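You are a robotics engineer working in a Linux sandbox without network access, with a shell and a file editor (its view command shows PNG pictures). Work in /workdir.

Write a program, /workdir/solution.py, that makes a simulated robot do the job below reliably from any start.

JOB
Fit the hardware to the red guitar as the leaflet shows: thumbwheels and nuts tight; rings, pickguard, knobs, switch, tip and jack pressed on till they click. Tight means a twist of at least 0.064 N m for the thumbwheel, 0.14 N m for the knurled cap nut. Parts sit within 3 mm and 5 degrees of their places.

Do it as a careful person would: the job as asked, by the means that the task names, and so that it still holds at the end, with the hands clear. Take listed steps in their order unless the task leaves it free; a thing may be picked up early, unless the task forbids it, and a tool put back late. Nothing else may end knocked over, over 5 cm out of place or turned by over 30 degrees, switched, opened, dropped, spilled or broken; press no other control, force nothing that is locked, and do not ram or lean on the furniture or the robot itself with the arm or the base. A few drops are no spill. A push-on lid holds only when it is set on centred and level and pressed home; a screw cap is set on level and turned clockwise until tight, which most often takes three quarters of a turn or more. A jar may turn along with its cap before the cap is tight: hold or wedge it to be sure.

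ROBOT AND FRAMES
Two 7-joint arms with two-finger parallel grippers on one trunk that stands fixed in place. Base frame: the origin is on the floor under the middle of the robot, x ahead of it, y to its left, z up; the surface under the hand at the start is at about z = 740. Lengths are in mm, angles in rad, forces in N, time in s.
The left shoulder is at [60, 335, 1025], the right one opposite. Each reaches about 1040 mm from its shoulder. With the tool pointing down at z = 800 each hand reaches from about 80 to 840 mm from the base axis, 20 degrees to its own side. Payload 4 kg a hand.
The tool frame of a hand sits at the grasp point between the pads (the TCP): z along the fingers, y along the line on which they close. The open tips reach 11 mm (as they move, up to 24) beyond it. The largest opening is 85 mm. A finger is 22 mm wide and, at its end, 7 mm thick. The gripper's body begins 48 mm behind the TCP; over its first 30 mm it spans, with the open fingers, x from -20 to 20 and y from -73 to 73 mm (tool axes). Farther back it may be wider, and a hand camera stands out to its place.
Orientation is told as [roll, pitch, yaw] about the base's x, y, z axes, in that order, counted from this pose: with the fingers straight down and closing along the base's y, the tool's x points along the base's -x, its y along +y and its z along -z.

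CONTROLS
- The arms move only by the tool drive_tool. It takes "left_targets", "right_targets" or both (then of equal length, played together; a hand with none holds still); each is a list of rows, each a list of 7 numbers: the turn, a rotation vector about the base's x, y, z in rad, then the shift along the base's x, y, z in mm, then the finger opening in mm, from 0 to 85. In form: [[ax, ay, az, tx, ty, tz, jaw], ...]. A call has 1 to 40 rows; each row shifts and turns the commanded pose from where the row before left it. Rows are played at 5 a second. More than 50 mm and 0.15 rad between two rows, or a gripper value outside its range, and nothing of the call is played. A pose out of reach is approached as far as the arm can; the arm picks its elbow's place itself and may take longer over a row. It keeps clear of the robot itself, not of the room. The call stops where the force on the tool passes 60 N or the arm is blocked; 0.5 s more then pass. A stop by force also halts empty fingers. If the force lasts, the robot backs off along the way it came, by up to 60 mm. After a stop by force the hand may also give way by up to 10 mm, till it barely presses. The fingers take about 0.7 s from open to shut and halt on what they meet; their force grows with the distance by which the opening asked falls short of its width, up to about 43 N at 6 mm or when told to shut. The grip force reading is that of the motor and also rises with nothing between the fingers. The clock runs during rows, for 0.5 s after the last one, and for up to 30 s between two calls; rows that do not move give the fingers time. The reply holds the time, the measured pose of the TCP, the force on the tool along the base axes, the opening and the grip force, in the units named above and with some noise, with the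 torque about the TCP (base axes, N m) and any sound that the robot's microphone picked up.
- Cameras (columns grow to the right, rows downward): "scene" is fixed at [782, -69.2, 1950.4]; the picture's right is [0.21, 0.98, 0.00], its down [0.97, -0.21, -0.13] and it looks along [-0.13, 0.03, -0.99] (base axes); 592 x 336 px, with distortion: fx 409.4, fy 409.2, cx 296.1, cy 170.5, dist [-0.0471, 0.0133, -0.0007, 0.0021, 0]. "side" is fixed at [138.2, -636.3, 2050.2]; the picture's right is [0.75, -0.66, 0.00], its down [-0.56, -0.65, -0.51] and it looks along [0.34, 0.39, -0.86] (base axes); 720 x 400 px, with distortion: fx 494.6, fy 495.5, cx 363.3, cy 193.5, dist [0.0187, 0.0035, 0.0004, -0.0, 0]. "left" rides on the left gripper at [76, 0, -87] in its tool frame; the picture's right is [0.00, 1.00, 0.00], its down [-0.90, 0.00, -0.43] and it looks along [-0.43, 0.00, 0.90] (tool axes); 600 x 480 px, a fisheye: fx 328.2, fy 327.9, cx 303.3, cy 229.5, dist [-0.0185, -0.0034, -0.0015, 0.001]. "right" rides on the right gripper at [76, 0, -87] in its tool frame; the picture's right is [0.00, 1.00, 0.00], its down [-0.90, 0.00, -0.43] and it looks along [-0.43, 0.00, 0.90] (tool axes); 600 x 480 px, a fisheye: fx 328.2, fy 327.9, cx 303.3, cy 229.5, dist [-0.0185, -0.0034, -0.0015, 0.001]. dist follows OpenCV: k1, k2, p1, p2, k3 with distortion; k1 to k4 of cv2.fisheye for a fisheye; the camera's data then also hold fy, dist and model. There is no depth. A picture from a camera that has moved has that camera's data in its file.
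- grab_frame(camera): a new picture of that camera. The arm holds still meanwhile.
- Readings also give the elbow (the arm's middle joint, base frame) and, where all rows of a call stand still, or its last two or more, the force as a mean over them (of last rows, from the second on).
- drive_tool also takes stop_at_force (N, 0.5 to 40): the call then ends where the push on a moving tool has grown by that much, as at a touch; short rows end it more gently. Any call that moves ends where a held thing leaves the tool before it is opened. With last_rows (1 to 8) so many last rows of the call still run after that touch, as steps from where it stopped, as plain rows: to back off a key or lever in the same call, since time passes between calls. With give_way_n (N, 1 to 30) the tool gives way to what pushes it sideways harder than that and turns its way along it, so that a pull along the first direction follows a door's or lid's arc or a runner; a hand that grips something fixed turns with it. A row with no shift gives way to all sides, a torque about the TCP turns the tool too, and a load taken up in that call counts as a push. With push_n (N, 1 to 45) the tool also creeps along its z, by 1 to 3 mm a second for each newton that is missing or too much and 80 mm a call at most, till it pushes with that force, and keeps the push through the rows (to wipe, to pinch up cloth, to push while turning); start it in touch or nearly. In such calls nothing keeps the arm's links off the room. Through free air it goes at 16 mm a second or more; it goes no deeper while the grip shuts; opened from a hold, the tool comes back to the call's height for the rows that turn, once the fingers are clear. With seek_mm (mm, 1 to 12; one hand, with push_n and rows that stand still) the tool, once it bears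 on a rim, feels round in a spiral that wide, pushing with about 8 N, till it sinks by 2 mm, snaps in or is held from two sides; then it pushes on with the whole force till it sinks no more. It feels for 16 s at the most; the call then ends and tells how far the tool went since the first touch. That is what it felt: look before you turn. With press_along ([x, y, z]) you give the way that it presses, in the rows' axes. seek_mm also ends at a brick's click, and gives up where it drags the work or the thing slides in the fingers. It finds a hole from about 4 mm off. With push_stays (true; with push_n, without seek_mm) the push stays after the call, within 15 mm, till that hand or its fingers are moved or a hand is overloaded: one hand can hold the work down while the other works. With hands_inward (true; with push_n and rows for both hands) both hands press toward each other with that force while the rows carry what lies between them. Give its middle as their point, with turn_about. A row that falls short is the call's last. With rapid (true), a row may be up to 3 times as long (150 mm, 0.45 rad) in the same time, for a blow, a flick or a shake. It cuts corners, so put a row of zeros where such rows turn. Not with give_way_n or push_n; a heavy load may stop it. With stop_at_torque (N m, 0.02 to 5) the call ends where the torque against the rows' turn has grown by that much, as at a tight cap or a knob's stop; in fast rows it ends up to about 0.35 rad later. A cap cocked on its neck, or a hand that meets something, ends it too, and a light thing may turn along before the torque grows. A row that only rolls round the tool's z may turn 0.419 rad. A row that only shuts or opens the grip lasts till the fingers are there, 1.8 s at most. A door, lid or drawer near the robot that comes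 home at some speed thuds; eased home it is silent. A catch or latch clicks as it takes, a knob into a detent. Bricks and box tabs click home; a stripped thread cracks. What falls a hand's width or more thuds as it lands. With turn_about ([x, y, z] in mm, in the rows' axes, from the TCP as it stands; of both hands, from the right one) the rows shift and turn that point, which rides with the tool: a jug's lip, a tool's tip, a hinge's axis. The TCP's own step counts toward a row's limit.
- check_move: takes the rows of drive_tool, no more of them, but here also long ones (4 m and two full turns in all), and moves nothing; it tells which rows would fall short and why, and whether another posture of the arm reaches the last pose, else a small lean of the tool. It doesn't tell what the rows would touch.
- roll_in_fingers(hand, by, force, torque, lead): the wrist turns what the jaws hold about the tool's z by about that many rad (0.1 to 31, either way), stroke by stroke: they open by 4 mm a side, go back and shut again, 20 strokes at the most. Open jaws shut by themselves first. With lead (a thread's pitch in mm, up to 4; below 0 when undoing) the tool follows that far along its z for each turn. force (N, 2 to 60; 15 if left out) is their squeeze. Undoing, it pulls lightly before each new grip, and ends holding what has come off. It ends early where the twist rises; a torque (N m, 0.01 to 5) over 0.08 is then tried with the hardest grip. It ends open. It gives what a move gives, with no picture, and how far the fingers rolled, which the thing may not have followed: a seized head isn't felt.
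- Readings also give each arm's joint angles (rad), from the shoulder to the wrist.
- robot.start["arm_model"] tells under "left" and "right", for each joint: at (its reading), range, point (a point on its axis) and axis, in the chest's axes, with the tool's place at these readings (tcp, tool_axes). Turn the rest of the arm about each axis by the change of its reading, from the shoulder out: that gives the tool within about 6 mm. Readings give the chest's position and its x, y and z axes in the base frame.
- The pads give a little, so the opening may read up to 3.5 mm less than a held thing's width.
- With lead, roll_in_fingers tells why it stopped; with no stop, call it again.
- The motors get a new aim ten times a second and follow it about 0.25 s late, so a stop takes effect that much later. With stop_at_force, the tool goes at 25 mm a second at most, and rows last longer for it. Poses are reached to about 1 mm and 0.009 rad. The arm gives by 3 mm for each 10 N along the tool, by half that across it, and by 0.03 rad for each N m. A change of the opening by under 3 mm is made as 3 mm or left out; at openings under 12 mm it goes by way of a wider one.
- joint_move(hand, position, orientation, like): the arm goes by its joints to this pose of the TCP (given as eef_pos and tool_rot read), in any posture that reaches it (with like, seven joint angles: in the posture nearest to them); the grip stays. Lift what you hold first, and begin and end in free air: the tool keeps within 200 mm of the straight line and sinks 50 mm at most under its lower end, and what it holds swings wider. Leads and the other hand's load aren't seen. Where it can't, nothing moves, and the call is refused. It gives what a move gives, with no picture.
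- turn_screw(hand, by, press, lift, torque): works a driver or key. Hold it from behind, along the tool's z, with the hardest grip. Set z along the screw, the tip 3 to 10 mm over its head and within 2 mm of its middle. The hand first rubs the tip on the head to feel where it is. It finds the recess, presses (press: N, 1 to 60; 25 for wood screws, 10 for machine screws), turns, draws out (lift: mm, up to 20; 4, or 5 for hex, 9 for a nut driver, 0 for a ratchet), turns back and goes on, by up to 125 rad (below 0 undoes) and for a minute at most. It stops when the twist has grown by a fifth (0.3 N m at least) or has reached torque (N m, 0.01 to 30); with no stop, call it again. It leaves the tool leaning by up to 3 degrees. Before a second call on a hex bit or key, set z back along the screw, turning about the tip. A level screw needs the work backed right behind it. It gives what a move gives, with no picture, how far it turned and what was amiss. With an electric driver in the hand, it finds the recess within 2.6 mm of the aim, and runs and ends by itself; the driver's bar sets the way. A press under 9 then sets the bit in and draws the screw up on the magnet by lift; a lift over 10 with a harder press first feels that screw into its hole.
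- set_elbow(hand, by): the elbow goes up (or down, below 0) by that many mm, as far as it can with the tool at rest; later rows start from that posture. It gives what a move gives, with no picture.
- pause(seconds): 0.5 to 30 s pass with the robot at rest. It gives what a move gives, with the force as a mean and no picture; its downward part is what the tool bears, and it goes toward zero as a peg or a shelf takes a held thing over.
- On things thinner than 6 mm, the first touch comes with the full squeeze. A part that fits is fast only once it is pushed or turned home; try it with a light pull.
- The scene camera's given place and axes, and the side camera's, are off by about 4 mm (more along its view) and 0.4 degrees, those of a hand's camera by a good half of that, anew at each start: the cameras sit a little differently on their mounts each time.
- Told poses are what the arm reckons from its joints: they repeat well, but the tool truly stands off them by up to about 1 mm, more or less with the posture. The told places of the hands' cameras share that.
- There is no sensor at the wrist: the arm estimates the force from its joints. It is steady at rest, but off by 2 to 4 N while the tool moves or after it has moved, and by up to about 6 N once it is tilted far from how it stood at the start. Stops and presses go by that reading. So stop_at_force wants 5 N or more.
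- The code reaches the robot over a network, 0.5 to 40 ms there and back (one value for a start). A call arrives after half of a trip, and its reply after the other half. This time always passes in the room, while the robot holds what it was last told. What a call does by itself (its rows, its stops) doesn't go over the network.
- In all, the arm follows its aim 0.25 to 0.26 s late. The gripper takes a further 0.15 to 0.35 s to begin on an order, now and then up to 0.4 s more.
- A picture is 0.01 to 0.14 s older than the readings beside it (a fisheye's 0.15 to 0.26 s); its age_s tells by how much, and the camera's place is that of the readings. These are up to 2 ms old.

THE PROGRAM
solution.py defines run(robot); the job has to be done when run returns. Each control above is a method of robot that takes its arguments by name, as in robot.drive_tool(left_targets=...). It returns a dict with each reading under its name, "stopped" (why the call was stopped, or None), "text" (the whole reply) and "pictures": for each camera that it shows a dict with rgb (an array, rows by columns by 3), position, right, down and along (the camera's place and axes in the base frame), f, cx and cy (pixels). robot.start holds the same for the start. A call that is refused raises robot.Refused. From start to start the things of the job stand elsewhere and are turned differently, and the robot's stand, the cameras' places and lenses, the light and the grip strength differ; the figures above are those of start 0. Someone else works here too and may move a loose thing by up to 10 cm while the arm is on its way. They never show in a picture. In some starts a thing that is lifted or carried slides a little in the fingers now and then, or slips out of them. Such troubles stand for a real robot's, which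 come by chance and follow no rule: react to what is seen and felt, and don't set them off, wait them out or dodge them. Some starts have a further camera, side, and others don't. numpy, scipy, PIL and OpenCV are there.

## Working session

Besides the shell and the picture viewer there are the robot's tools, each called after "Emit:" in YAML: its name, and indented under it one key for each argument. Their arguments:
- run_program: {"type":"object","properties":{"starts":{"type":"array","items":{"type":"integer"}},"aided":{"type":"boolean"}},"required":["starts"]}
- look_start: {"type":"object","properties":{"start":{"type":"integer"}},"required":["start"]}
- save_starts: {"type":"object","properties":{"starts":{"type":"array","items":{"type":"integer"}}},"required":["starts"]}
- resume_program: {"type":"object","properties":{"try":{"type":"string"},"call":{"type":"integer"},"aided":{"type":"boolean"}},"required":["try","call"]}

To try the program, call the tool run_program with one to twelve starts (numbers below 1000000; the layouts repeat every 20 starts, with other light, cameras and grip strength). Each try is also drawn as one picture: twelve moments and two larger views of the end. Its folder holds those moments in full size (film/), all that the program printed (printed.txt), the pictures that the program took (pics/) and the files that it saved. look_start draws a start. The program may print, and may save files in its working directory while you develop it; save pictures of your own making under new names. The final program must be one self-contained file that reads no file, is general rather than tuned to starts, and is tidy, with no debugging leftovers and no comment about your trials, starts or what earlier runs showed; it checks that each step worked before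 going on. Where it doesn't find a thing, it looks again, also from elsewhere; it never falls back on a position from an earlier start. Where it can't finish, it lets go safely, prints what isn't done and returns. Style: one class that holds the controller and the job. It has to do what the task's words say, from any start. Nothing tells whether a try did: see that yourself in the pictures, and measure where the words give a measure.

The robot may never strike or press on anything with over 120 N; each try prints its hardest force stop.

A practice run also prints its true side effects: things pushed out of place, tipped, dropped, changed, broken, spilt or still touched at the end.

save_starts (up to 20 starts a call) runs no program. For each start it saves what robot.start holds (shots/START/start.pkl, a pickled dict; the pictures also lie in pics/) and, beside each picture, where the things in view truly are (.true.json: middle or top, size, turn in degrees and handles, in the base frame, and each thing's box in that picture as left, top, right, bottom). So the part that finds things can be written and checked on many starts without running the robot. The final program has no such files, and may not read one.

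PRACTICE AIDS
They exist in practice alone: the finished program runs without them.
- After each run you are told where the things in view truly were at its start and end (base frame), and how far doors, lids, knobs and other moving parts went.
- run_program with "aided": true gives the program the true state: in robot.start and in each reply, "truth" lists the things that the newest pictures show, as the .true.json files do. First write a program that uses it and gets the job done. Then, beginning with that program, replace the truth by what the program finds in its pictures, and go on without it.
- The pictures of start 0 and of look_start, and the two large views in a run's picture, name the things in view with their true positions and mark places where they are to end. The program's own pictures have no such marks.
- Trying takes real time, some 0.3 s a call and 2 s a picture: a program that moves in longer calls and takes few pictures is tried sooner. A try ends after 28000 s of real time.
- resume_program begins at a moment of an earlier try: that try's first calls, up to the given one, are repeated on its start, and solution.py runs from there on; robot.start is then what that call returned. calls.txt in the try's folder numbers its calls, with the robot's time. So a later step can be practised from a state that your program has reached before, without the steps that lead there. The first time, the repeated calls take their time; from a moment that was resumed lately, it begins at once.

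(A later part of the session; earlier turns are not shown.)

Emit:
run_program:
  starts: [224,225,226,227,228,229,230,231,232,233,234,235]

```text
start 224: the program ran to its end; ended at 2127 s after 923 calls; force stops 0; side effects: none; picture: runs/042_start224/film.png
truly, at the start (base frame, mm): painted guitar middle [625.0, -3.0, 773.0], turned -90.0 degrees; covered pickup middle [459.0, 478.0, 759.0], turned -84.0 degrees; twin-coil pickup middle [563.0, 487.0, 759.0], turned 167.0 degrees; slim pickup middle [441.0, 365.0, 763.0], turned -35.0 degrees; control plate middle [640.0, 262.0, 764.0], turned -1.0 degrees; saddle bridge middle [535.0, -278.0, 755.0], turned 127.0 degrees; tailpiece bar middle [488.0, -444.0, 748.0], turned 84.0 degrees; pickup ring middle [871.0, 364.0, 744.0], turned -41.0 degrees; pickup ring middle [585.0, 337.0, 752.0], turned -91.0 degrees; control knob middle [589.0, -335.0, 756.0], turned -90.0 degrees; control knob middle [784.0, -357.0, 748.0], turned -167.0 degrees; control knob middle [534.0, -520.0, 748.0], turned -160.0 degrees; pickguard middle [670.0, 451.0, 752.0], turned -109.0 degrees; thumbwheel middle [477.0, -335.0, 752.0], turned -90.0 degrees; knurled cap nut middle [608.0, -450.0, 747.0], turned -81.0 degrees; thumbwheel middle [586.0, -375.0, 752.0], turned 67.0 degrees
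truly, at the end (base frame, mm): painted guitar middle [625.0, -3.0, 773.0], turned -91.0 degrees; covered pickup middle [627.0, 84.0, 781.0], turned -91.0 degrees; twin-coil pickup middle [626.0, -26.0, 781.0], turned 90.0 degrees; slim pickup middle [626.0, 29.0, 781.0], turned 90.0 degrees; control plate middle [514.0, -93.0, 787.0], turned -90.0 degrees; saddle bridge middle [625.0, -75.0, 799.0], turned 89.0 degrees; tailpiece bar middle [625.0, -121.0, 792.0], turned 90.0 degrees; pickup ring middle [625.0, -26.0, 788.0], turned -90.0 degrees; pickup ring middle [626.0, 84.0, 788.0], turned -91.0 degrees; control knob middle [513.0, -143.0, 801.0], turned -61.0 degrees; control knob middle [514.0, -43.0, 801.0], turned -63.0 degrees; control knob middle [514.0, -93.0, 801.0], turned -114.0 degrees; pickguard middle [541.0, 68.0, 790.0], turned -91.0 degrees; thumbwheel middle [588.0, -76.0, 788.0], turned -61.0 degrees; knurled cap nut middle [665.0, -122.0, 803.0], turned -93.0 degrees; thumbwheel middle [662.0, -76.0, 788.0], turned 53.0 degrees
1 of 19: the thumbwheel is fitted
2 of 19: the thumbwheel is fitted
3 of 19: the saddle bridge is fitted
4 of 19: the tailpiece bar is fitted
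5 of 19: the cap nut is fitted
6 of 19: the cap nut is fitted
7 of 19: the covered pickup is fitted
8 of 19: the slim pickup is fitted
The twin-coil pickup: it slipped out of the fingers
9 of 19: the twin-coil pickup is fitted
10 of 19: the pickup ring is fitted
11 of 19: the pickup ring is fitted
The pickguard: it slipped out of the fingers
The pickguard: it slipped out of the fingers
12 of 19: the pickguard is fitted
13 of 19: the control plate is fitted
14 of 19: the control knob is fitted
15 of 19: the control knob is fitted
16 of 19: the control knob is fitted
17 of 19: the jack is fitted
18 of 19: the switch is fitted
19 of 19: the switch tip is fitted

start 225: the program ran to its end; ended at 1787 s after 759 calls; force stops 0; side effects: none; picture: runs/042_start225/film.png
truly, at the start (base frame, mm): painted guitar middle [585.0, 47.0, 773.0], turned -89.0 degrees; covered pickup middle [640.0, 307.0, 763.0], turned -120.0 degrees; twin-coil pickup middle [537.0, 308.0, 763.0], turned -114.0 degrees; slim pickup middle [506.0, 458.0, 763.0], turned -92.0 degrees; control plate middle [629.0, 590.0, 757.0], turned -176.0 degrees; saddle bridge middle [534.0, -225.0, 755.0], turned -94.0 degrees; tailpiece bar middle [675.0, -246.0, 756.0], turned 34.0 degrees; pickup ring middle [844.0, 404.0, 744.0], turned -59.0 degrees; pickup ring middle [604.0, 392.0, 752.0], turned -90.0 degrees; control knob middle [589.0, -285.0, 756.0], turned -90.0 degrees; control knob middle [663.0, -444.0, 748.0], turned 167.0 degrees; control knob middle [507.0, -415.0, 748.0], turned -103.0 degrees; pickguard middle [713.0, 435.0, 754.0], turned -90.0 degrees; thumbwheel middle [743.0, -224.0, 752.0], turned 158.0 degrees; knurled cap nut middle [640.0,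 -348.0, 755.0], turned -98.0 degrees; thumbwheel middle [468.0, -409.0, 744.0], turned 76.0 degrees
truly, at the end (base frame, mm): painted guitar middle [585.0, 46.0, 773.0], turned -89.0 degrees; covered pickup middle [584.0, 132.0, 781.0], turned -89.0 degrees; twin-coil pickup middle [586.0, 22.0, 781.0], turned -89.0 degrees; slim pickup middle [584.0, 77.0, 781.0], turned -89.0 degrees; control plate middle [475.0, -46.0, 787.0], turned -89.0 degrees; saddle bridge middle [585.0, -28.0, 799.0], turned -90.0 degrees; tailpiece bar middle [586.0, -73.0, 792.0], turned 91.0 degrees; pickup ring middle [585.0, 23.0, 788.0], turned -89.0 degrees; pickup ring middle [583.0, 133.0, 788.0], turned -89.0 degrees; control knob middle [476.0, -96.0, 801.0], turned -43.0 degrees; control knob middle [474.0, 4.0, 801.0], turned -134.0 degrees; control knob middle [475.0, -46.0, 801.0], turned -65.0 degrees; pickguard middle [499.0, 115.0, 790.0], turned -89.0 degrees; thumbwheel middle [548.0, -28.0, 788.0], turned -168.0 degrees; knurled cap nut middle [545.0, -74.0, 803.0], turned -95.0 degrees; thumbwheel middle [622.0, -27.0, 788.0], turned 115.0 degrees
1 of 19: the thumbwheel is fitted
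2 of 19: the thumbwheel is fitted
3 of 19: the saddle bridge is fitted
The tailpiece bar: it slipped out of the fingers
4 of 19: the tailpiece bar is fitted
5 of 19: the cap nut is fitted
6 of 19: the cap nut is fitted
7 of 19: the covered pickup is fitted
8 of 19: the slim pickup is fitted
9 of 19: the twin-coil pickup is fitted
10 of 19: the pickup ring is fitted
11 of 19: the pickup ring is fitted
12 of 19: the pickguard is fitted
13 of 19: the control plate is fitted
14 of 19: the control knob is fitted
15 of 19: the control knob is fitted
16 of 19: the control knob is fitted
17 of 19: the jack is fitted
18 of 19: the switch is fitted
19 of 19: the switch tip is fitted

start 226: the program ran to its end; ended at 1714 s after 728 calls; force stops 0; side effects: none; picture: runs/042_start226/film.png
truly, at the start (base frame, mm): painted guitar middle [623.0, -47.0, 773.0], turned -89.0 degrees; covered pickup middle [671.0, 487.0, 755.0], turned -149.0 degrees; twin-coil pickup middle [487.0, 486.0, 755.0], turned -172.0 degrees; slim pickup middle [493.0, 293.0, 763.0], turned 172.0 degrees; control plate middle [710.0, 225.0, 764.0], turned -179.0 degrees; saddle bridge middle [475.0, -478.0, 754.0], turned 1.0 degrees; tailpiece bar middle [661.0, -325.0, 756.0], turned -90.0 degrees; pickup ring middle [851.0, 245.0, 744.0], turned 21.0 degrees; pickup ring middle [606.0, 287.0, 752.0], turned -88.0 degrees; control knob middle [589.0, -385.0, 756.0], turned -90.0 degrees; control knob middle [522.0, -403.0, 756.0], turned -155.0 degrees; control knob middle [542.0, -588.0, 748.0], turned 148.0 degrees; pickguard middle [714.0, 333.0, 754.0], turned -88.0 degrees; thumbwheel middle [687.0, -381.0, 752.0], turned 75.0 degrees; knurled cap nut middle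 [748.0, -374.0, 755.0], turned -115.0 degrees; thumbwheel middle [552.0, -360.0, 752.0], turned 9.0 degrees
truly, at the end (base frame, mm): painted guitar middle [623.0, -48.0, 773.0], turned -89.0 degrees; covered pickup middle [622.0, 38.0, 781.0], turned -89.0 degrees; twin-coil pickup middle [624.0, -72.0, 781.0], turned -89.0 degrees; slim pickup middle [623.0, -17.0, 781.0], turned -89.0 degrees; control plate middle [514.0, -142.0, 787.0], turned -89.0 degrees; saddle bridge middle [625.0, -122.0, 799.0], turned -89.0 degrees; tailpiece bar middle [625.0, -168.0, 792.0], turned -89.0 degrees; pickup ring middle [624.0, -72.0, 788.0], turned 92.0 degrees; pickup ring middle [621.0, 38.0, 788.0], turned -89.0 degrees; control knob middle [514.0, -142.0, 801.0], turned -55.0 degrees; control knob middle [515.0, -192.0, 801.0], turned -147.0 degrees; control knob middle [514.0, -92.0, 801.0], turned -143.0 degrees; pickguard middle [537.0, 20.0, 790.0], turned -89.0 degrees; thumbwheel middle [588.0, -123.0, 788.0], turned 132.0 degrees; knurled cap nut middle [585.0, -169.0, 803.0], turned -105.0 degrees; thumbwheel middle [662.0, -121.0, 788.0], turned 30.0 degrees
1 of 19: the thumbwheel is fitted
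2 of 19: the thumbwheel is fitted
3 of 19: the saddle bridge is fitted
4 of 19: the tailpiece bar is fitted
5 of 19: the cap nut is fitted
6 of 19: the cap nut is fitted
7 of 19: the covered pickup is fitted
8 of 19: the slim pickup is fitted
9 of 19: the twin-coil pickup is fitted
10 of 19: the pickup ring is fitted
11 of 19: the pickup ring is fitted
12 of 19: the pickguard is fitted
13 of 19: the control plate is fitted
14 of 19: the control knob is fitted
15 of 19: the control knob is fitted
16 of 19: the control knob is fitted
17 of 19: the jack is fitted
18 of 19: the switch is fitted
19 of 19: the switch tip is fitted

start 227: the program ran to its end; ended at 2027 s after 887 calls; force stops 0; side effects: none; picture: runs/042_start227/film.png
truly, at the start (base frame, mm): painted guitar middle [644.0, 96.0, 773.0], turned -89.0 degrees; covered pickup middle [498.0, 568.0, 760.0], turned -122.0 degrees; twin-coil pickup middle [543.0, 470.0, 763.0], turned -9.0 degrees; slim pickup middle [533.0, 380.0, 763.0], turned -69.0 degrees; control plate middle [685.0, 365.0, 764.0], turned -166.0 degrees; saddle bridge middle [809.0, -218.0, 754.0], turned 87.0 degrees; tailpiece bar middle [773.0, -163.0, 756.0], turned -64.0 degrees; pickup ring middle [630.0, 639.0, 744.0], turned 15.0 degrees; pickup ring middle [661.0, 436.0, 752.0], turned -86.0 degrees; control knob middle [639.0, -235.0, 756.0], turned -90.0 degrees; control knob middle [832.0, -262.0, 748.0], turned -98.0 degrees; control knob middle [636.0, -323.0, 756.0], turned 153.0 degrees; pickguard middle [870.0, 427.0, 746.0], turned 121.0 degrees; thumbwheel middle [538.0, -245.0, 752.0], turned 65.0 degrees; knurled cap nut middle [559.0, -339.0, 750.0], turned -3.0 degrees; thumbwheel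 middle [660.0, -390.0, 744.0], turned 13.0 degrees
truly, at the end (base frame, mm): painted guitar middle [644.0, 96.0, 773.0], turned -89.0 degrees; covered pickup middle [642.0, 182.0, 781.0], turned -89.0 degrees; twin-coil pickup middle [644.0, 73.0, 781.0], turned 91.0 degrees; slim pickup middle [643.0, 127.0, 781.0], turned -89.0 degrees; control plate middle [535.0, 3.0, 787.0], turned -89.0 degrees; saddle bridge middle [645.0, 23.0, 799.0], turned 91.0 degrees; tailpiece bar middle [645.0, -24.0, 792.0], turned -89.0 degrees; pickup ring middle [642.0, 183.0, 788.0], turned 91.0 degrees; pickup ring middle [644.0, 73.0, 788.0], turned -89.0 degrees; control knob middle [535.0, 3.0, 801.0], turned -33.0 degrees; control knob middle [534.0, 53.0, 801.0], turned -77.0 degrees; control knob middle [536.0, -46.0, 801.0], turned -147.0 degrees; pickguard middle [558.0, 165.0, 790.0], turned -89.0 degrees; thumbwheel middle [608.0, 22.0, 788.0], turned 115.0 degrees; knurled cap nut middle [605.0, -24.0, 803.0], turned -80.0 degrees; thumbwheel middle [682.0, 23.0, 788.0], turned -18.0 degrees
1 of 19: the thumbwheel is fitted
2 of 19: the thumbwheel is fitted
3 of 19: the saddle bridge is fitted
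4 of 19: the tailpiece bar is fitted
5 of 19: the cap nut is fitted
6 of 19: the cap nut is fitted
The covered pickup: it has slid in the fingers
7 of 19: the covered pickup is fitted
8 of 19: the slim pickup is fitted
9 of 19: the twin-coil pickup is fitted
The pickup ring: it slipped out of the fingers
10 of 19: the pickup ring is fitted
11 of 19: the pickup ring is fitted
12 of 19: the pickguard is fitted
13 of 19: the control plate is fitted
14 of 19: the control knob is fitted
15 of 19: the control knob is fitted
16 of 19: the control knob is fitted
17 of 19: the jack is fitted
18 of 19: the switch is fitted
19 of 19: the switch tip is fitted

start 228: the program ran to its end; ended at 1634 s after 680 calls; force stops 0; side effects: none; picture: runs/042_start228/film.png
truly, at the start (base frame, mm): painted guitar middle [440.0, 115.0, 773.0], turned -90.0 degrees; covered pickup middle [298.0, 520.0, 763.0], turned 134.0 degrees; twin-coil pickup middle [482.0, 631.0, 755.0], turned -165.0 degrees; slim pickup middle [347.0, 421.0, 763.0], turned -48.0 degrees; control plate middle [718.0, 407.0, 757.0], turned 96.0 degrees; saddle bridge middle [313.0, -319.0, 755.0], turned -175.0 degrees; tailpiece bar middle [486.0, -180.0, 756.0], turned -5.0 degrees; pickup ring middle [549.0, 413.0, 752.0], turned -10.0 degrees; pickup ring middle [454.0, 442.0, 752.0], turned -90.0 degrees; control knob middle [439.0, -235.0, 756.0], turned -90.0 degrees; control knob middle [314.0, -184.0, 756.0], turned -45.0 degrees; control knob middle [540.0, -218.0, 756.0], turned -172.0 degrees; pickguard middle [655.0, 575.0, 746.0], turned 148.0 degrees; thumbwheel middle [531.0, -370.0, 744.0], turned 158.0 degrees; knurled cap nut middle [630.0, -267.0, 747.0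], turned 157.0 degrees; thumbwheel middle [362.0, -232.0, 752.0], turned -50.0 degrees
truly, at the end (base frame, mm): painted guitar middle [440.0, 115.0, 773.0], turned -90.0 degrees; covered pickup middle [439.0, 201.0, 781.0], turned 91.0 degrees; twin-coil pickup middle [439.0, 91.0, 781.0], turned -90.0 degrees; slim pickup middle [439.0, 146.0, 781.0], turned -90.0 degrees; control plate middle [329.0, 23.0, 787.0], turned -90.0 degrees; saddle bridge middle [440.0, 42.0, 799.0], turned -90.0 degrees; tailpiece bar middle [440.0, -4.0, 792.0], turned -90.0 degrees; pickup ring middle [440.0, 91.0, 788.0], turned 90.0 degrees; pickup ring middle [439.0, 201.0, 788.0], turned -90.0 degrees; control knob middle [329.0, -27.0, 801.0], turned -37.0 degrees; control knob middle [329.0, 73.0, 801.0], turned -78.0 degrees; control knob middle [329.0, 23.0, 801.0], turned -108.0 degrees; pickguard middle [354.0, 184.0, 790.0], turned -90.0 degrees; thumbwheel middle [477.0, 41.0, 788.0], turned -169.0 degrees; knurled cap nut middle [481.0, -5.0, 803.0], turned -177.0 degrees; thumbwheel middle [403.0, 41.0, 788.0], turned -63.0 degrees
1 of 19: the thumbwheel is fitted
2 of 19: the thumbwheel is fitted
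3 of 19: the saddle bridge is fitted
4 of 19: the tailpiece bar is fitted
5 of 19: the cap nut is fitted
6 of 19: the cap nut is fitted
7 of 19: the covered pickup is fitted
8 of 19: the slim pickup is fitted
9 of 19: the twin-coil pickup is fitted
10 of 19: the pickup ring is fitted
11 of 19: the pickup ring is fitted
12 of 19: the pickguard is fitted
13 of 19: the control plate is fitted
14 of 19: the control knob is fitted
15 of 19: the control knob is fitted
16 of 19: the control knob is fitted
17 of 19: the jack is fitted
18 of 19: the switch is fitted
19 of 19: the switch tip is fitted

start 229: the program ran to its end; ended at 1939 s after 872 calls; force stops 0; side effects: none; picture: runs/042_start229/film.png
truly, at the start (base frame, mm): painted guitar middle [515.0, 45.0, 773.0], turned -91.0 degrees; covered pickup middle [323.0, 378.0, 755.0], turned -170.0 degrees; twin-coil pickup middle [611.0, 453.0, 763.0], turned 16.0 degrees; slim pickup middle [321.0, 510.0, 755.0], turned -6.0 degrees; control plate middle [549.0, 553.0, 757.0], turned -8.0 degrees; saddle bridge middle [399.0, -223.0, 755.0], turned -90.0 degrees; tailpiece bar middle [554.0, -224.0, 756.0], turned -90.0 degrees; pickup ring middle [399.0, 614.0, 744.0], turned -143.0 degrees; pickup ring middle [518.0, 385.0, 752.0], turned -88.0 degrees; control knob middle [482.0, -284.0, 756.0], turned -90.0 degrees; control knob middle [539.0, -308.0, 756.0], turned 80.0 degrees; control knob middle [361.0, -436.0, 748.0], turned -15.0 degrees; pickguard middle [798.0, 353.0, 746.0], turned -117.0 degrees; thumbwheel middle [357.0, -313.0, 752.0], turned 26.0 degrees; knurled cap nut middle [558.0, -265.0, 755.0], turned 76.0 degrees; thumbwheel middle [374.0, -383.0, 748.0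], turned -179.0 degrees
truly, at the end (base frame, mm): painted guitar middle [515.0, 45.0, 773.0], turned -91.0 degrees; covered pickup middle [517.0, 132.0, 781.0], turned 89.0 degrees; twin-coil pickup middle [515.0, 22.0, 781.0], turned 89.0 degrees; slim pickup middle [516.0, 77.0, 781.0], turned 89.0 degrees; control plate middle [402.0, -45.0, 787.0], turned -91.0 degrees; saddle bridge middle [514.0, -28.0, 799.0], turned -91.0 degrees; tailpiece bar middle [513.0, -75.0, 792.0], turned -91.0 degrees; pickup ring middle [516.0, 132.0, 788.0], turned -91.0 degrees; pickup ring middle [514.0, 22.0, 788.0], turned -91.0 degrees; control knob middle [403.0, 5.0, 801.0], turned -64.0 degrees; control knob middle [400.0, -95.0, 801.0], turned 95.0 degrees; control knob middle [402.0, -45.0, 801.0], turned 44.0 degrees; pickguard middle [431.0, 117.0, 790.0], turned -91.0 degrees; thumbwheel middle [550.0, -29.0, 788.0], turned 46.0 degrees; knurled cap nut middle [472.0, -74.0, 803.0], turned 88.0 degrees; thumbwheel middle [476.0, -28.0, 788.0], turned 118.0 degrees
1 of 19: the thumbwheel is fitted
The thumbwheel: it slipped out of the fingers
The thumbwheel: its thread does not take this way up
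2 of 19: the thumbwheel is fitted
3 of 19: the saddle bridge is fitted
4 of 19: the tailpiece bar is fitted
5 of 19: the cap nut is fitted
6 of 19: the cap nut is fitted
7 of 19: the covered pickup is fitted
8 of 19: the slim pickup is fitted
9 of 19: the twin-coil pickup is fitted
10 of 19: the pickup ring is fitted
11 of 19: the pickup ring is fitted
12 of 19: the pickguard is fitted
13 of 19: the control plate is fitted
14 of 19: the control knob is fitted
15 of 19: the control knob is fitted
16 of 19: the control knob is fitted
17 of 19: the jack is fitted
18 of 19: the switch is fitted
The switch tip: it slipped out of the fingers
19 of 19: the switch tip is fitted

start 230: the program ran to its end; ended at 1932 s after 836 calls; force stops 0; side effects: none; picture: runs/042_start230/film.png
truly, at the start (base frame, mm): painted guitar middle [606.0, 100.0, 773.0], turned -90.0 degrees; covered pickup middle [686.0, 618.0, 755.0], turned 59.0 degrees; twin-coil pickup middle [503.0, 641.0, 755.0], turned 86.0 degrees; slim pickup middle [477.0, 313.0, 749.0], turned 158.0 degrees; control plate middle [661.0, 368.0, 764.0], turned 0.0 degrees; saddle bridge middle [506.0, -175.0, 755.0], turned -90.0 degrees; tailpiece bar middle [615.0, -170.0, 756.0], turned 123.0 degrees; pickup ring middle [498.0, 478.0, 752.0], turned -44.0 degrees; pickup ring middle [604.0, 442.0, 752.0], turned -90.0 degrees; control knob middle [589.0, -235.0, 756.0], turned -90.0 degrees; control knob middle [716.0, -226.0, 756.0], turned -109.0 degrees; control knob middle [522.0, -351.0, 748.0], turned 178.0 degrees; pickguard middle [775.0, 461.0, 750.0], turned 140.0 degrees; thumbwheel middle [597.0, -279.0, 752.0], turned 170.0 degrees; knurled cap nut middle [729.0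, -176.0, 755.0], turned -10.0 degrees; thumbwheel middle [550.0, -266.0, 752.0], turned 54.0 degrees
truly, at the end (base frame, mm): painted guitar middle [606.0, 100.0, 773.0], turned -90.0 degrees; covered pickup middle [606.0, 186.0, 781.0], turned 90.0 degrees; twin-coil pickup middle [607.0, 76.0, 781.0], turned 91.0 degrees; slim pickup middle [606.0, 131.0, 781.0], turned 91.0 degrees; control plate middle [496.0, 8.0, 787.0], turned -89.0 degrees; saddle bridge middle [606.0, 27.0, 799.0], turned -90.0 degrees; tailpiece bar middle [606.0, -19.0, 792.0], turned 90.0 degrees; pickup ring middle [606.0, 76.0, 788.0], turned -90.0 degrees; pickup ring middle [606.0, 186.0, 788.0], turned -90.0 degrees; control knob middle [496.0, 8.0, 801.0], turned -60.0 degrees; control knob middle [496.0, -42.0, 801.0], turned -62.0 degrees; control knob middle [495.0, 58.0, 801.0], turned 158.0 degrees; pickguard middle [521.0, 170.0, 790.0], turned -90.0 degrees; thumbwheel middle [643.0, 26.0, 788.0], turned -135.0 degrees; knurled cap nut middle [565.0, -20.0, 803.0], turned -17.0 degrees; thumbwheel middle [569.0, 26.0, 788.0], turned 104.0 degrees
1 of 19: the thumbwheel is fitted
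2 of 19: the thumbwheel is fitted
3 of 19: the saddle bridge is fitted
4 of 19: the tailpiece bar is fitted
5 of 19: the cap nut is fitted
6 of 19: the cap nut is fitted
7 of 19: the covered pickup is fitted
8 of 19: the slim pickup is fitted
9 of 19: the twin-coil pickup is fitted
10 of 19: the pickup ring is fitted
11 of 19: the pickup ring is fitted
12 of 19: the pickguard is fitted
13 of 19: the control plate is fitted
14 of 19: the control knob is fitted
15 of 19: the control knob is fitted
16 of 19: the control knob is fitted
17 of 19: the jack is fitted
18 of 19: the switch is fitted
19 of 19: the switch tip is fitted

start 231: the program ran to its end; ended at 1693 s after 703 calls; force stops 0; side effects: none; picture: runs/042_start231/film.png
truly, at the start (base frame, mm): painted guitar middle [508.0, 45.0, 773.0], turned -89.0 degrees; covered pickup middle [386.0, 399.0, 763.0], turned -112.0 degrees; twin-coil pickup middle [432.0, 566.0, 755.0], turned -24.0 degrees; slim pickup middle [413.0, 317.0, 763.0], turned 8.0 degrees; control plate middle [552.0, 314.0, 764.0], turned 175.0 degrees; saddle bridge middle [447.0, -263.0, 755.0], turned 5.0 degrees; tailpiece bar middle [567.0, -212.0, 756.0], turned 115.0 degrees; pickup ring middle [600.0, 526.0, 750.0], turned -37.0 degrees; pickup ring middle [504.0, 392.0, 752.0], turned -90.0 degrees; control knob middle [486.0, -276.0, 756.0], turned -90.0 degrees; control knob middle [468.0, -347.0, 756.0], turned -127.0 degrees; control knob middle [407.0, -307.0, 756.0], turned 97.0 degrees; pickguard middle [775.0, 375.0, 746.0], turned -24.0 degrees; thumbwheel middle [385.0, -269.0, 752.0], turned 5.0 degrees; knurled cap nut middle [592.0, -319.0, 755.0], turned -137.0 degrees; thumbwheel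 middle [649.0, -315.0, 752.0], turned -79.0 degrees
truly, at the end (base frame, mm): painted guitar middle [507.0, 45.0, 773.0], turned -89.0 degrees; covered pickup middle [507.0, 131.0, 781.0], turned -89.0 degrees; twin-coil pickup middle [507.0, 22.0, 781.0], turned -89.0 degrees; slim pickup middle [507.0, 76.0, 781.0], turned 90.0 degrees; control plate middle [396.0, -49.0, 787.0], turned -89.0 degrees; saddle bridge middle [509.0, -28.0, 799.0], turned -90.0 degrees; tailpiece bar middle [508.0, -75.0, 792.0], turned 90.0 degrees; pickup ring middle [507.0, 21.0, 788.0], turned -89.0 degrees; pickup ring middle [506.0, 131.0, 788.0], turned -89.0 degrees; control knob middle [397.0, -99.0, 801.0], turned -85.0 degrees; control knob middle [396.0, 1.0, 801.0], turned -71.0 degrees; control knob middle [396.0, -49.0, 801.0], turned 106.0 degrees; pickguard middle [422.0, 114.0, 790.0], turned -90.0 degrees; thumbwheel middle [545.0, -28.0, 788.0], turned -27.0 degrees; knurled cap nut middle [549.0, -74.0, 803.0], turned -143.0 degrees; thumbwheel middle [471.0, -29.0, 788.0], turned -52.0 degrees
1 of 19: the thumbwheel is fitted
2 of 19: the thumbwheel is fitted
3 of 19: the saddle bridge is fitted
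4 of 19: the tailpiece bar is fitted
5 of 19: the cap nut is fitted
6 of 19: the cap nut is fitted
7 of 19: the covered pickup is fitted
8 of 19: the slim pickup is fitted
9 of 19: the twin-coil pickup is fitted
10 of 19: the pickup ring is fitted
11 of 19: the pickup ring is fitted
12 of 19: the pickguard is fitted
13 of 19: the control plate is fitted
14 of 19: the control knob is fitted
15 of 19: the control knob is fitted
16 of 19: the control knob is fitted
17 of 19: the jack is fitted
18 of 19: the switch is fitted
19 of 19: the switch tip is fitted

start 232: the program ran to its end; ended at 2997 s after 1235 calls; force stops 0; side effects: gt knob2 on the floor; picture: runs/042_start232/film.png
truly, at the start (base frame, mm): painted guitar middle [537.0, -42.0, 773.0], turned -91.0 degrees; covered pickup middle [407.0, 437.0, 760.0], turned 151.0 degrees; twin-coil pickup middle [433.0, 323.0, 763.0], turned 12.0 degrees; slim pickup middle [547.0, 458.0, 755.0], turned -113.0 degrees; control plate middle [657.0, 212.0, 764.0], turned 176.0 degrees; saddle bridge middle [533.0, -574.0, 747.0], turned 33.0 degrees; tailpiece bar middle [620.0, -314.0, 756.0], turned -91.0 degrees; pickup ring middle [554.0, 372.0, 752.0], turned -90.0 degrees; pickup ring middle [554.0, 292.0, 752.0], turned -90.0 degrees; control knob middle [547.0, -373.0, 756.0], turned -91.0 degrees; control knob middle [524.0, -446.0, 756.0], turned 56.0 degrees; control knob middle [478.0, -438.0, 756.0], turned -151.0 degrees; pickguard middle [731.0, 316.0, 749.0], turned 118.0 degrees; thumbwheel middle [603.0, -401.0, 752.0], turned 138.0 degrees; knurled cap nut middle [593.0, -447.0, 755.0], turned 131.0 degrees; thumbwheel middle [665.0, -374.0, 752.0], turned 27.0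 degrees
truly, at the end (base frame, mm): painted guitar middle [537.0, -43.0, 773.0], turned -91.0 degrees; covered pickup middle [539.0, 44.0, 781.0], turned 89.0 degrees; twin-coil pickup middle [536.0, -67.0, 781.0], turned 89.0 degrees; slim pickup middle [537.0, -11.0, 781.0], turned -91.0 degrees; control plate middle [423.0, -133.0, 787.0], turned -91.0 degrees; saddle bridge middle [534.0, -117.0, 799.0], turned 89.0 degrees; tailpiece bar middle [534.0, -163.0, 792.0], turned -91.0 degrees; pickup ring middle [536.0, -66.0, 788.0], turned -91.0 degrees; pickup ring middle [539.0, 44.0, 788.0], turned -91.0 degrees; control knob middle [424.0, -83.0, 801.0], turned -34.0 degrees; control knob middle [423.0, -133.0, 801.0], turned 115.0 degrees; control knob middle [327.0, -532.0, 11.0], turned 0.0 degrees; pickguard middle [453.0, 29.0, 790.0], turned -91.0 degrees; thumbwheel middle [498.0, -116.0, 788.0], turned -170.0 degrees; knurled cap nut middle [493.0, -161.0, 803.0], turned 140.0 degrees; knurled cap nut middle [575.0, -163.0, 803.0], turned -39.0 degrees
1 of 19: the thumbwheel is fitted
2 of 19: the thumbwheel is fitted
3 of 19: the saddle bridge is fitted
4 of 19: the tailpiece bar is fitted
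5 of 19: the cap nut is fitted
6 of 19: the cap nut is fitted
7 of 19: the covered pickup is fitted
8 of 19: the slim pickup is fitted
9 of 19: the twin-coil pickup is fitted
10 of 19: the pickup ring is fitted
11 of 19: the pickup ring is fitted
12 of 19: the pickguard is fitted
13 of 19: the control plate is fitted
The control knob: it slipped out of the fingers
14 of 19: the control knob is fitted
15 of 19: the control knob is fitted
The control knob: the fingers did not close on it
The control knob: the fingers did not close on it
The control knob: the fingertips did not find it
The control knob: it is no longer where it was seen
The control knob: the hands can't get at it
The control knob: the hands can't get at it
The control knob: the hands can't get at it
The control knob: the hands can't get at it
The control knob: the hands can't get at it
The control knob: the hands can't get at it
The control knob: the hands can't get at it
The control knob: the hands can't get at it
The control knob: the hands can't get at it
The control knob: the hands can't get at it
The control knob: the hands can't get at it
The control knob: the hands can't get at it
The control knob: the hands can't get at it
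The control knob: the hands can't get at it
The control knob: the hands can't get at it
The control knob: the hands can't get at it
The control knob: the hands can't get at it
The control knob: the hands can't get at it
The control knob: the hands can't get at it
The control knob: the hands can't get at it
The control knob: the hands can't get at it
The control knob: the hands can't get at it
The control knob: the hands can't get at it
The control knob: the hands can't get at it
Not done (the control knob could not be fitted): control knob, jack, switch, switch tip

start 233: the program ran to its end; ended at 1635 s after 682 calls; force stops 0; side effects: none; picture: runs/042_start233/film.png
truly, at the start (base frame, mm): painted guitar middle [448.0, 54.0, 773.0], turned -94.0 degrees; covered pickup middle [410.0, 488.0, 763.0], turned -176.0 degrees; twin-coil pickup middle [360.0, 602.0, 755.0], turned -92.0 degrees; slim pickup middle [329.0, 348.0, 763.0], turned 127.0 degrees; control plate middle [511.0, 318.0, 764.0], turned 0.0 degrees; saddle bridge middle [415.0, -223.0, 755.0], turned -108.0 degrees; tailpiece bar middle [683.0, -282.0, 748.0], turned -62.0 degrees; pickup ring middle [527.0, 583.0, 744.0], turned 106.0 degrees; pickup ring middle [454.0, 392.0, 752.0], turned -90.0 degrees; control knob middle [439.0, -285.0, 756.0], turned -90.0 degrees; control knob middle [380.0, -450.0, 748.0], turned 31.0 degrees; control knob middle [489.0, -227.0, 756.0], turned -90.0 degrees; pickguard middle [724.0, 374.0, 746.0], turned -155.0 degrees; thumbwheel middle [473.0, -450.0, 744.0], turned 76.0 degrees; knurled cap nut middle [551.0, -296.0, 755.0], turned -90.0 degrees; thumbwheel middle [320.0, -242.0, 752.0], turned 129.0 degrees
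truly, at the end (base frame, mm): painted guitar middle [448.0, 54.0, 773.0], turned -93.0 degrees; covered pickup middle [454.0, 141.0, 781.0], turned -94.0 degrees; twin-coil pickup middle [447.0, 31.0, 781.0], turned -94.0 degrees; slim pickup middle [450.0, 86.0, 781.0], turned 87.0 degrees; control plate middle [332.0, -31.0, 787.0], turned -94.0 degrees; saddle bridge middle [444.0, -19.0, 799.0], turned -93.0 degrees; tailpiece bar middle [440.0, -65.0, 792.0], turned -94.0 degrees; pickup ring middle [447.0, 31.0, 788.0], turned 86.0 degrees; pickup ring middle [453.0, 140.0, 788.0], turned -94.0 degrees; control knob middle [328.0, -81.0, 801.0], turned -27.0 degrees; control knob middle [335.0, 19.0, 801.0], turned 73.0 degrees; control knob middle [332.0, -31.0, 801.0], turned -85.0 degrees; pickguard middle [367.0, 129.0, 790.0], turned -93.0 degrees; thumbwheel middle [407.0, -17.0, 788.0], turned 114.0 degrees; knurled cap nut middle [482.0, -68.0, 803.0], turned -88.0 degrees; thumbwheel middle [481.0, -22.0, 788.0], turned 151.0 degrees
1 of 19: the thumbwheel is fitted
2 of 19: the thumbwheel is fitted
3 of 19: the saddle bridge is fitted
4 of 19: the tailpiece bar is fitted
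5 of 19: the cap nut is fitted
6 of 19: the cap nut is fitted
7 of 19: the covered pickup is fitted
8 of 19: the slim pickup is fitted
9 of 19: the twin-coil pickup is fitted
10 of 19: the pickup ring is fitted
11 of 19: the pickup ring is fitted
12 of 19: the pickguard is fitted
13 of 19: the control plate is fitted
14 of 19: the control knob is fitted
15 of 19: the control knob is fitted
16 of 19: the control knob is fitted
17 of 19: the jack is fitted
18 of 19: the switch is fitted
19 of 19: the switch tip is fitted

start 234: the program ran to its end; ended at 2121 s after 971 calls; force stops 0; side effects: none; picture: runs/042_start234/film.png
truly, at the start (base frame, mm): painted guitar middle [646.0, -56.0, 773.0], turned -90.0 degrees; covered pickup middle [553.0, 197.0, 763.0], turned -86.0 degrees; twin-coil pickup middle [608.0, 494.0, 755.0], turned -132.0 degrees; slim pickup middle [946.0, 240.0, 755.0], turned 126.0 degrees; control plate middle [695.0, 204.0, 764.0], turned -1.0 degrees; saddle bridge middle [509.0, -340.0, 755.0], turned 97.0 degrees; tailpiece bar middle [711.0, -325.0, 756.0], turned -90.0 degrees; pickup ring middle [726.0, 454.0, 744.0], turned -102.0 degrees; pickup ring middle [640.0, 280.0, 752.0], turned -91.0 degrees; control knob middle [639.0, -385.0, 756.0], turned -90.0 degrees; control knob middle [736.0, -407.0, 756.0], turned -89.0 degrees; control knob middle [706.0, -449.0, 756.0], turned 133.0 degrees; pickguard middle [750.0, 319.0, 754.0], turned -91.0 degrees; thumbwheel middle [521.0, -441.0, 752.0], turned -113.0 degrees; knurled cap nut middle [763.0, -450.0, 755.0], turned 76.0 degrees; thumbwheel middle [601.0, -553.0, 744.0], turned -89.0 degrees
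truly, at the end (base frame, mm): painted guitar middle [646.0, -55.0, 773.0], turned -90.0 degrees; covered pickup middle [646.0, 31.0, 781.0], turned -90.0 degrees; twin-coil pickup middle [646.0, -79.0, 781.0], turned -90.0 degrees; slim pickup middle [646.0, -24.0, 781.0], turned 90.0 degrees; control plate middle [536.0, -147.0, 787.0], turned -90.0 degrees; saddle bridge middle [647.0, -129.0, 799.0], turned 90.0 degrees; tailpiece bar middle [647.0, -175.0, 792.0], turned -90.0 degrees; pickup ring middle [646.0, -79.0, 788.0], turned -90.0 degrees; pickup ring middle [645.0, 31.0, 788.0], turned -90.0 degrees; control knob middle [535.0, -97.0, 801.0], turned -52.0 degrees; control knob middle [536.0, -197.0, 801.0], turned -32.0 degrees; control knob middle [536.0, -147.0, 801.0], turned 173.0 degrees; pickguard middle [560.0, 14.0, 790.0], turned -90.0 degrees; thumbwheel middle [683.0, -129.0, 788.0], turned -68.0 degrees; knurled cap nut middle [606.0, -175.0, 803.0], turned 46.0 degrees; thumbwheel middle [609.0, -129.0, 788.0], turned -28.0 degrees
1 of 19: the thumbwheel is fitted
2 of 19: the thumbwheel is fitted
The saddle bridge: it slipped out of the fingers
3 of 19: the saddle bridge is fitted
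4 of 19: the tailpiece bar is fitted
5 of 19: the cap nut is fitted
6 of 19: the cap nut is fitted
7 of 19: the covered pickup is fitted
8 of 19: the slim pickup is fitted
The twin-coil pickup: it has slid in the fingers
9 of 19: the twin-coil pickup is fitted
10 of 19: the pickup ring is fitted
11 of 19: the pickup ring is fitted
12 of 19: the pickguard is fitted
13 of 19: the control plate is fitted
14 of 19: the control knob is fitted
15 of 19: the control knob is fitted
16 of 19: the control knob is fitted
17 of 19: the jack is fitted
18 of 19: the switch is fitted
The switch tip: it did not come fast
The switch tip: it is no longer where it was seen
The switch tip: it is no longer where it was seen
19 of 19: the switch tip is fitted

start 235: the program ran to its end; ended at 1672 s after 588 calls; force stops 0; side effects: none; picture: runs/042_start235/film.png
truly, at the start (base frame, mm): painted guitar middle [533.0, 8.0, 773.0], turned -93.0 degrees; covered pickup middle [585.0, 561.0, 755.0], turned 99.0 degrees; twin-coil pickup middle [464.0, 321.0, 763.0], turned 2.0 degrees; slim pickup middle [400.0, 419.0, 763.0], turned 139.0 degrees; control plate middle [611.0, 268.0, 764.0], turned 0.0 degrees; saddle bridge middle [456.0, -275.0, 755.0], turned -90.0 degrees; tailpiece bar middle [611.0, -275.0, 756.0], turned -90.0 degrees; pickup ring middle [554.0, 422.0, 752.0], turned -90.0 degrees; pickup ring middle [554.0, 342.0, 752.0], turned -90.0 degrees; control knob middle [539.0, -335.0, 756.0], turned -90.0 degrees; control knob middle [638.0, -333.0, 756.0], turned 144.0 degrees; control knob middle [422.0, -442.0, 748.0], turned -174.0 degrees; pickguard middle [657.0, 452.0, 752.0], turned 108.0 degrees; thumbwheel middle [443.0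, -353.0, 752.0], turned -118.0 degrees; knurled cap nut middle [623.0, -446.0, 747.0], turned 10.0 degrees; thumbwheel middle [627.0, -498.0, 744.0], turned 22.0 degrees
truly, at the end (base frame, mm): painted guitar middle [533.0, 7.0, 773.0], turned -93.0 degrees; covered pickup middle [585.0, 561.0, 755.0], turned 99.0 degrees; twin-coil pickup middle [464.0, 321.0, 763.0], turned 2.0 degrees; slim pickup middle [400.0, 419.0, 763.0], turned 139.0 degrees; control plate middle [611.0, 268.0, 764.0], turned 0.0 degrees; saddle bridge middle [530.0, -67.0, 799.0], turned -93.0 degrees; tailpiece bar middle [526.0, -113.0, 792.0], turned -93.0 degrees; pickup ring middle [554.0, 422.0, 752.0], turned -90.0 degrees; pickup ring middle [554.0, 342.0, 752.0], turned -90.0 degrees; control knob middle [539.0, -335.0, 756.0], turned -90.0 degrees; control knob middle [638.0, -333.0, 756.0], turned 144.0 degrees; control knob middle [422.0, -442.0, 748.0], turned -174.0 degrees; pickguard middle [657.0, 452.0, 752.0], turned 108.0 degrees; thumbwheel middle [493.0, -64.0, 788.0], turned 32.0 degrees; knurled cap nut middle [486.0, -110.0, 803.0], turned -43.0 degrees; thumbwheel middle [566.0, -68.0, 788.0], turned 98.0 degrees
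1 of 19: the thumbwheel is fitted
2 of 19: the thumbwheel is fitted
The saddle bridge: it slipped out of the fingers
3 of 19: the saddle bridge is fitted
The tailpiece bar: it is no longer where it was seen
4 of 19: the tailpiece bar is fitted
5 of 19: the cap nut is fitted
6 of 19: the cap nut is fitted
The covered pickup: the fingers did not close on it
The covered pickup: the fingers did not close on it
The covered pickup: the hands can't get at it
Not done (no covered pickup is to be seen): covered pickup, slim pickup, twin-coil pickup, pickup ring, pickup ring, pickguard, control plate, control knob, control knob, control knob, jack, switch, switch tip
```

```bash
cd /workdir && cat lg.sh sm.sh sheet.py; ls runs/042_start235 runs/042_start235/pics | head -20; ls runs/042_start235/pics | wc -l; grep -n "" runs/042_start235/calls.txt | sed -n 1,5p
```

```text
#!/bin/bash
# lg.sh run start step [lines]
awk -v s="STEP $3 " 'index($0,"== STEP"){p=index($0,s)>0} p' /workdir/runs/$1_start$2/dbg.txt | cut -c1-${5:-190} | head -${4:-60}
#!/bin/bash
# sm.sh run start : compact trouble summary
grep -E "== STEP|PRINT (The|Not)|DRAG|DROP|Traceback" /workdir/runs/$1_start$2/dbg.txt | awk '/== STEP/{h=$1" STEP "$5" "$6" "$7; next} {if(h){print h; h=""} n=$1; $1="";$2=""; t=$0; if ($3=="DRAG") t=" DRAG"; if(t!=p){print "   " n $0; } p=t}' | grep -v "on purpose" | cut -c1-${3:-130}
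"""contact sheet of a run's pictures. usage: sheet.py RUN START first last [cols] [width]"""
import sys,glob,os,cv2,numpy as np
d='/workdir/runs/%s_start%s/pics/'%tuple(sys.argv[1:3]); a,b=map(int,sys.argv[3:5]); C=int(sys.argv[5]) if len(sys.argv)>5 else 5; W=int(sys.argv[6]) if len(sys.argv)>6 else 300
F=sorted((int(os.path.basename(f).split('_')[0]),f) for f in glob.glob(d+'*.png')); I=[]
for n,f in F:
    if a<=n<=b:
        im=cv2.resize(cv2.imread(f),(W,W*4//5),interpolation=cv2.INTER_AREA); cv2.putText(im,str(n),(3,16),0,.55,(0,255,255),2); I.append(im)
I+=[I[0]*0]*(-len(I)%C); cv2.imwrite('v/a.png',np.vstack([np.hstack(I[i:i+C]) for i in range(0,len(I),C)])); print(len(I))
runs/042_start235:
calls.txt
film
film.png
pics
printed.txt
solution.py

runs/042_start235/pics:
000_left.json
000_left.png
000_right.json
000_right.png
000_scene.json
000_scene.png
000_side.json
000_side.png
008_right.json
008_right.png
010_right.json
384
1:1 3.2 s drive_tool
2:2 5.0 s joint_move
3:3 8.1 s drive_tool
4:4 10.4 s joint_move
5:5 13.8 s drive_tool
```

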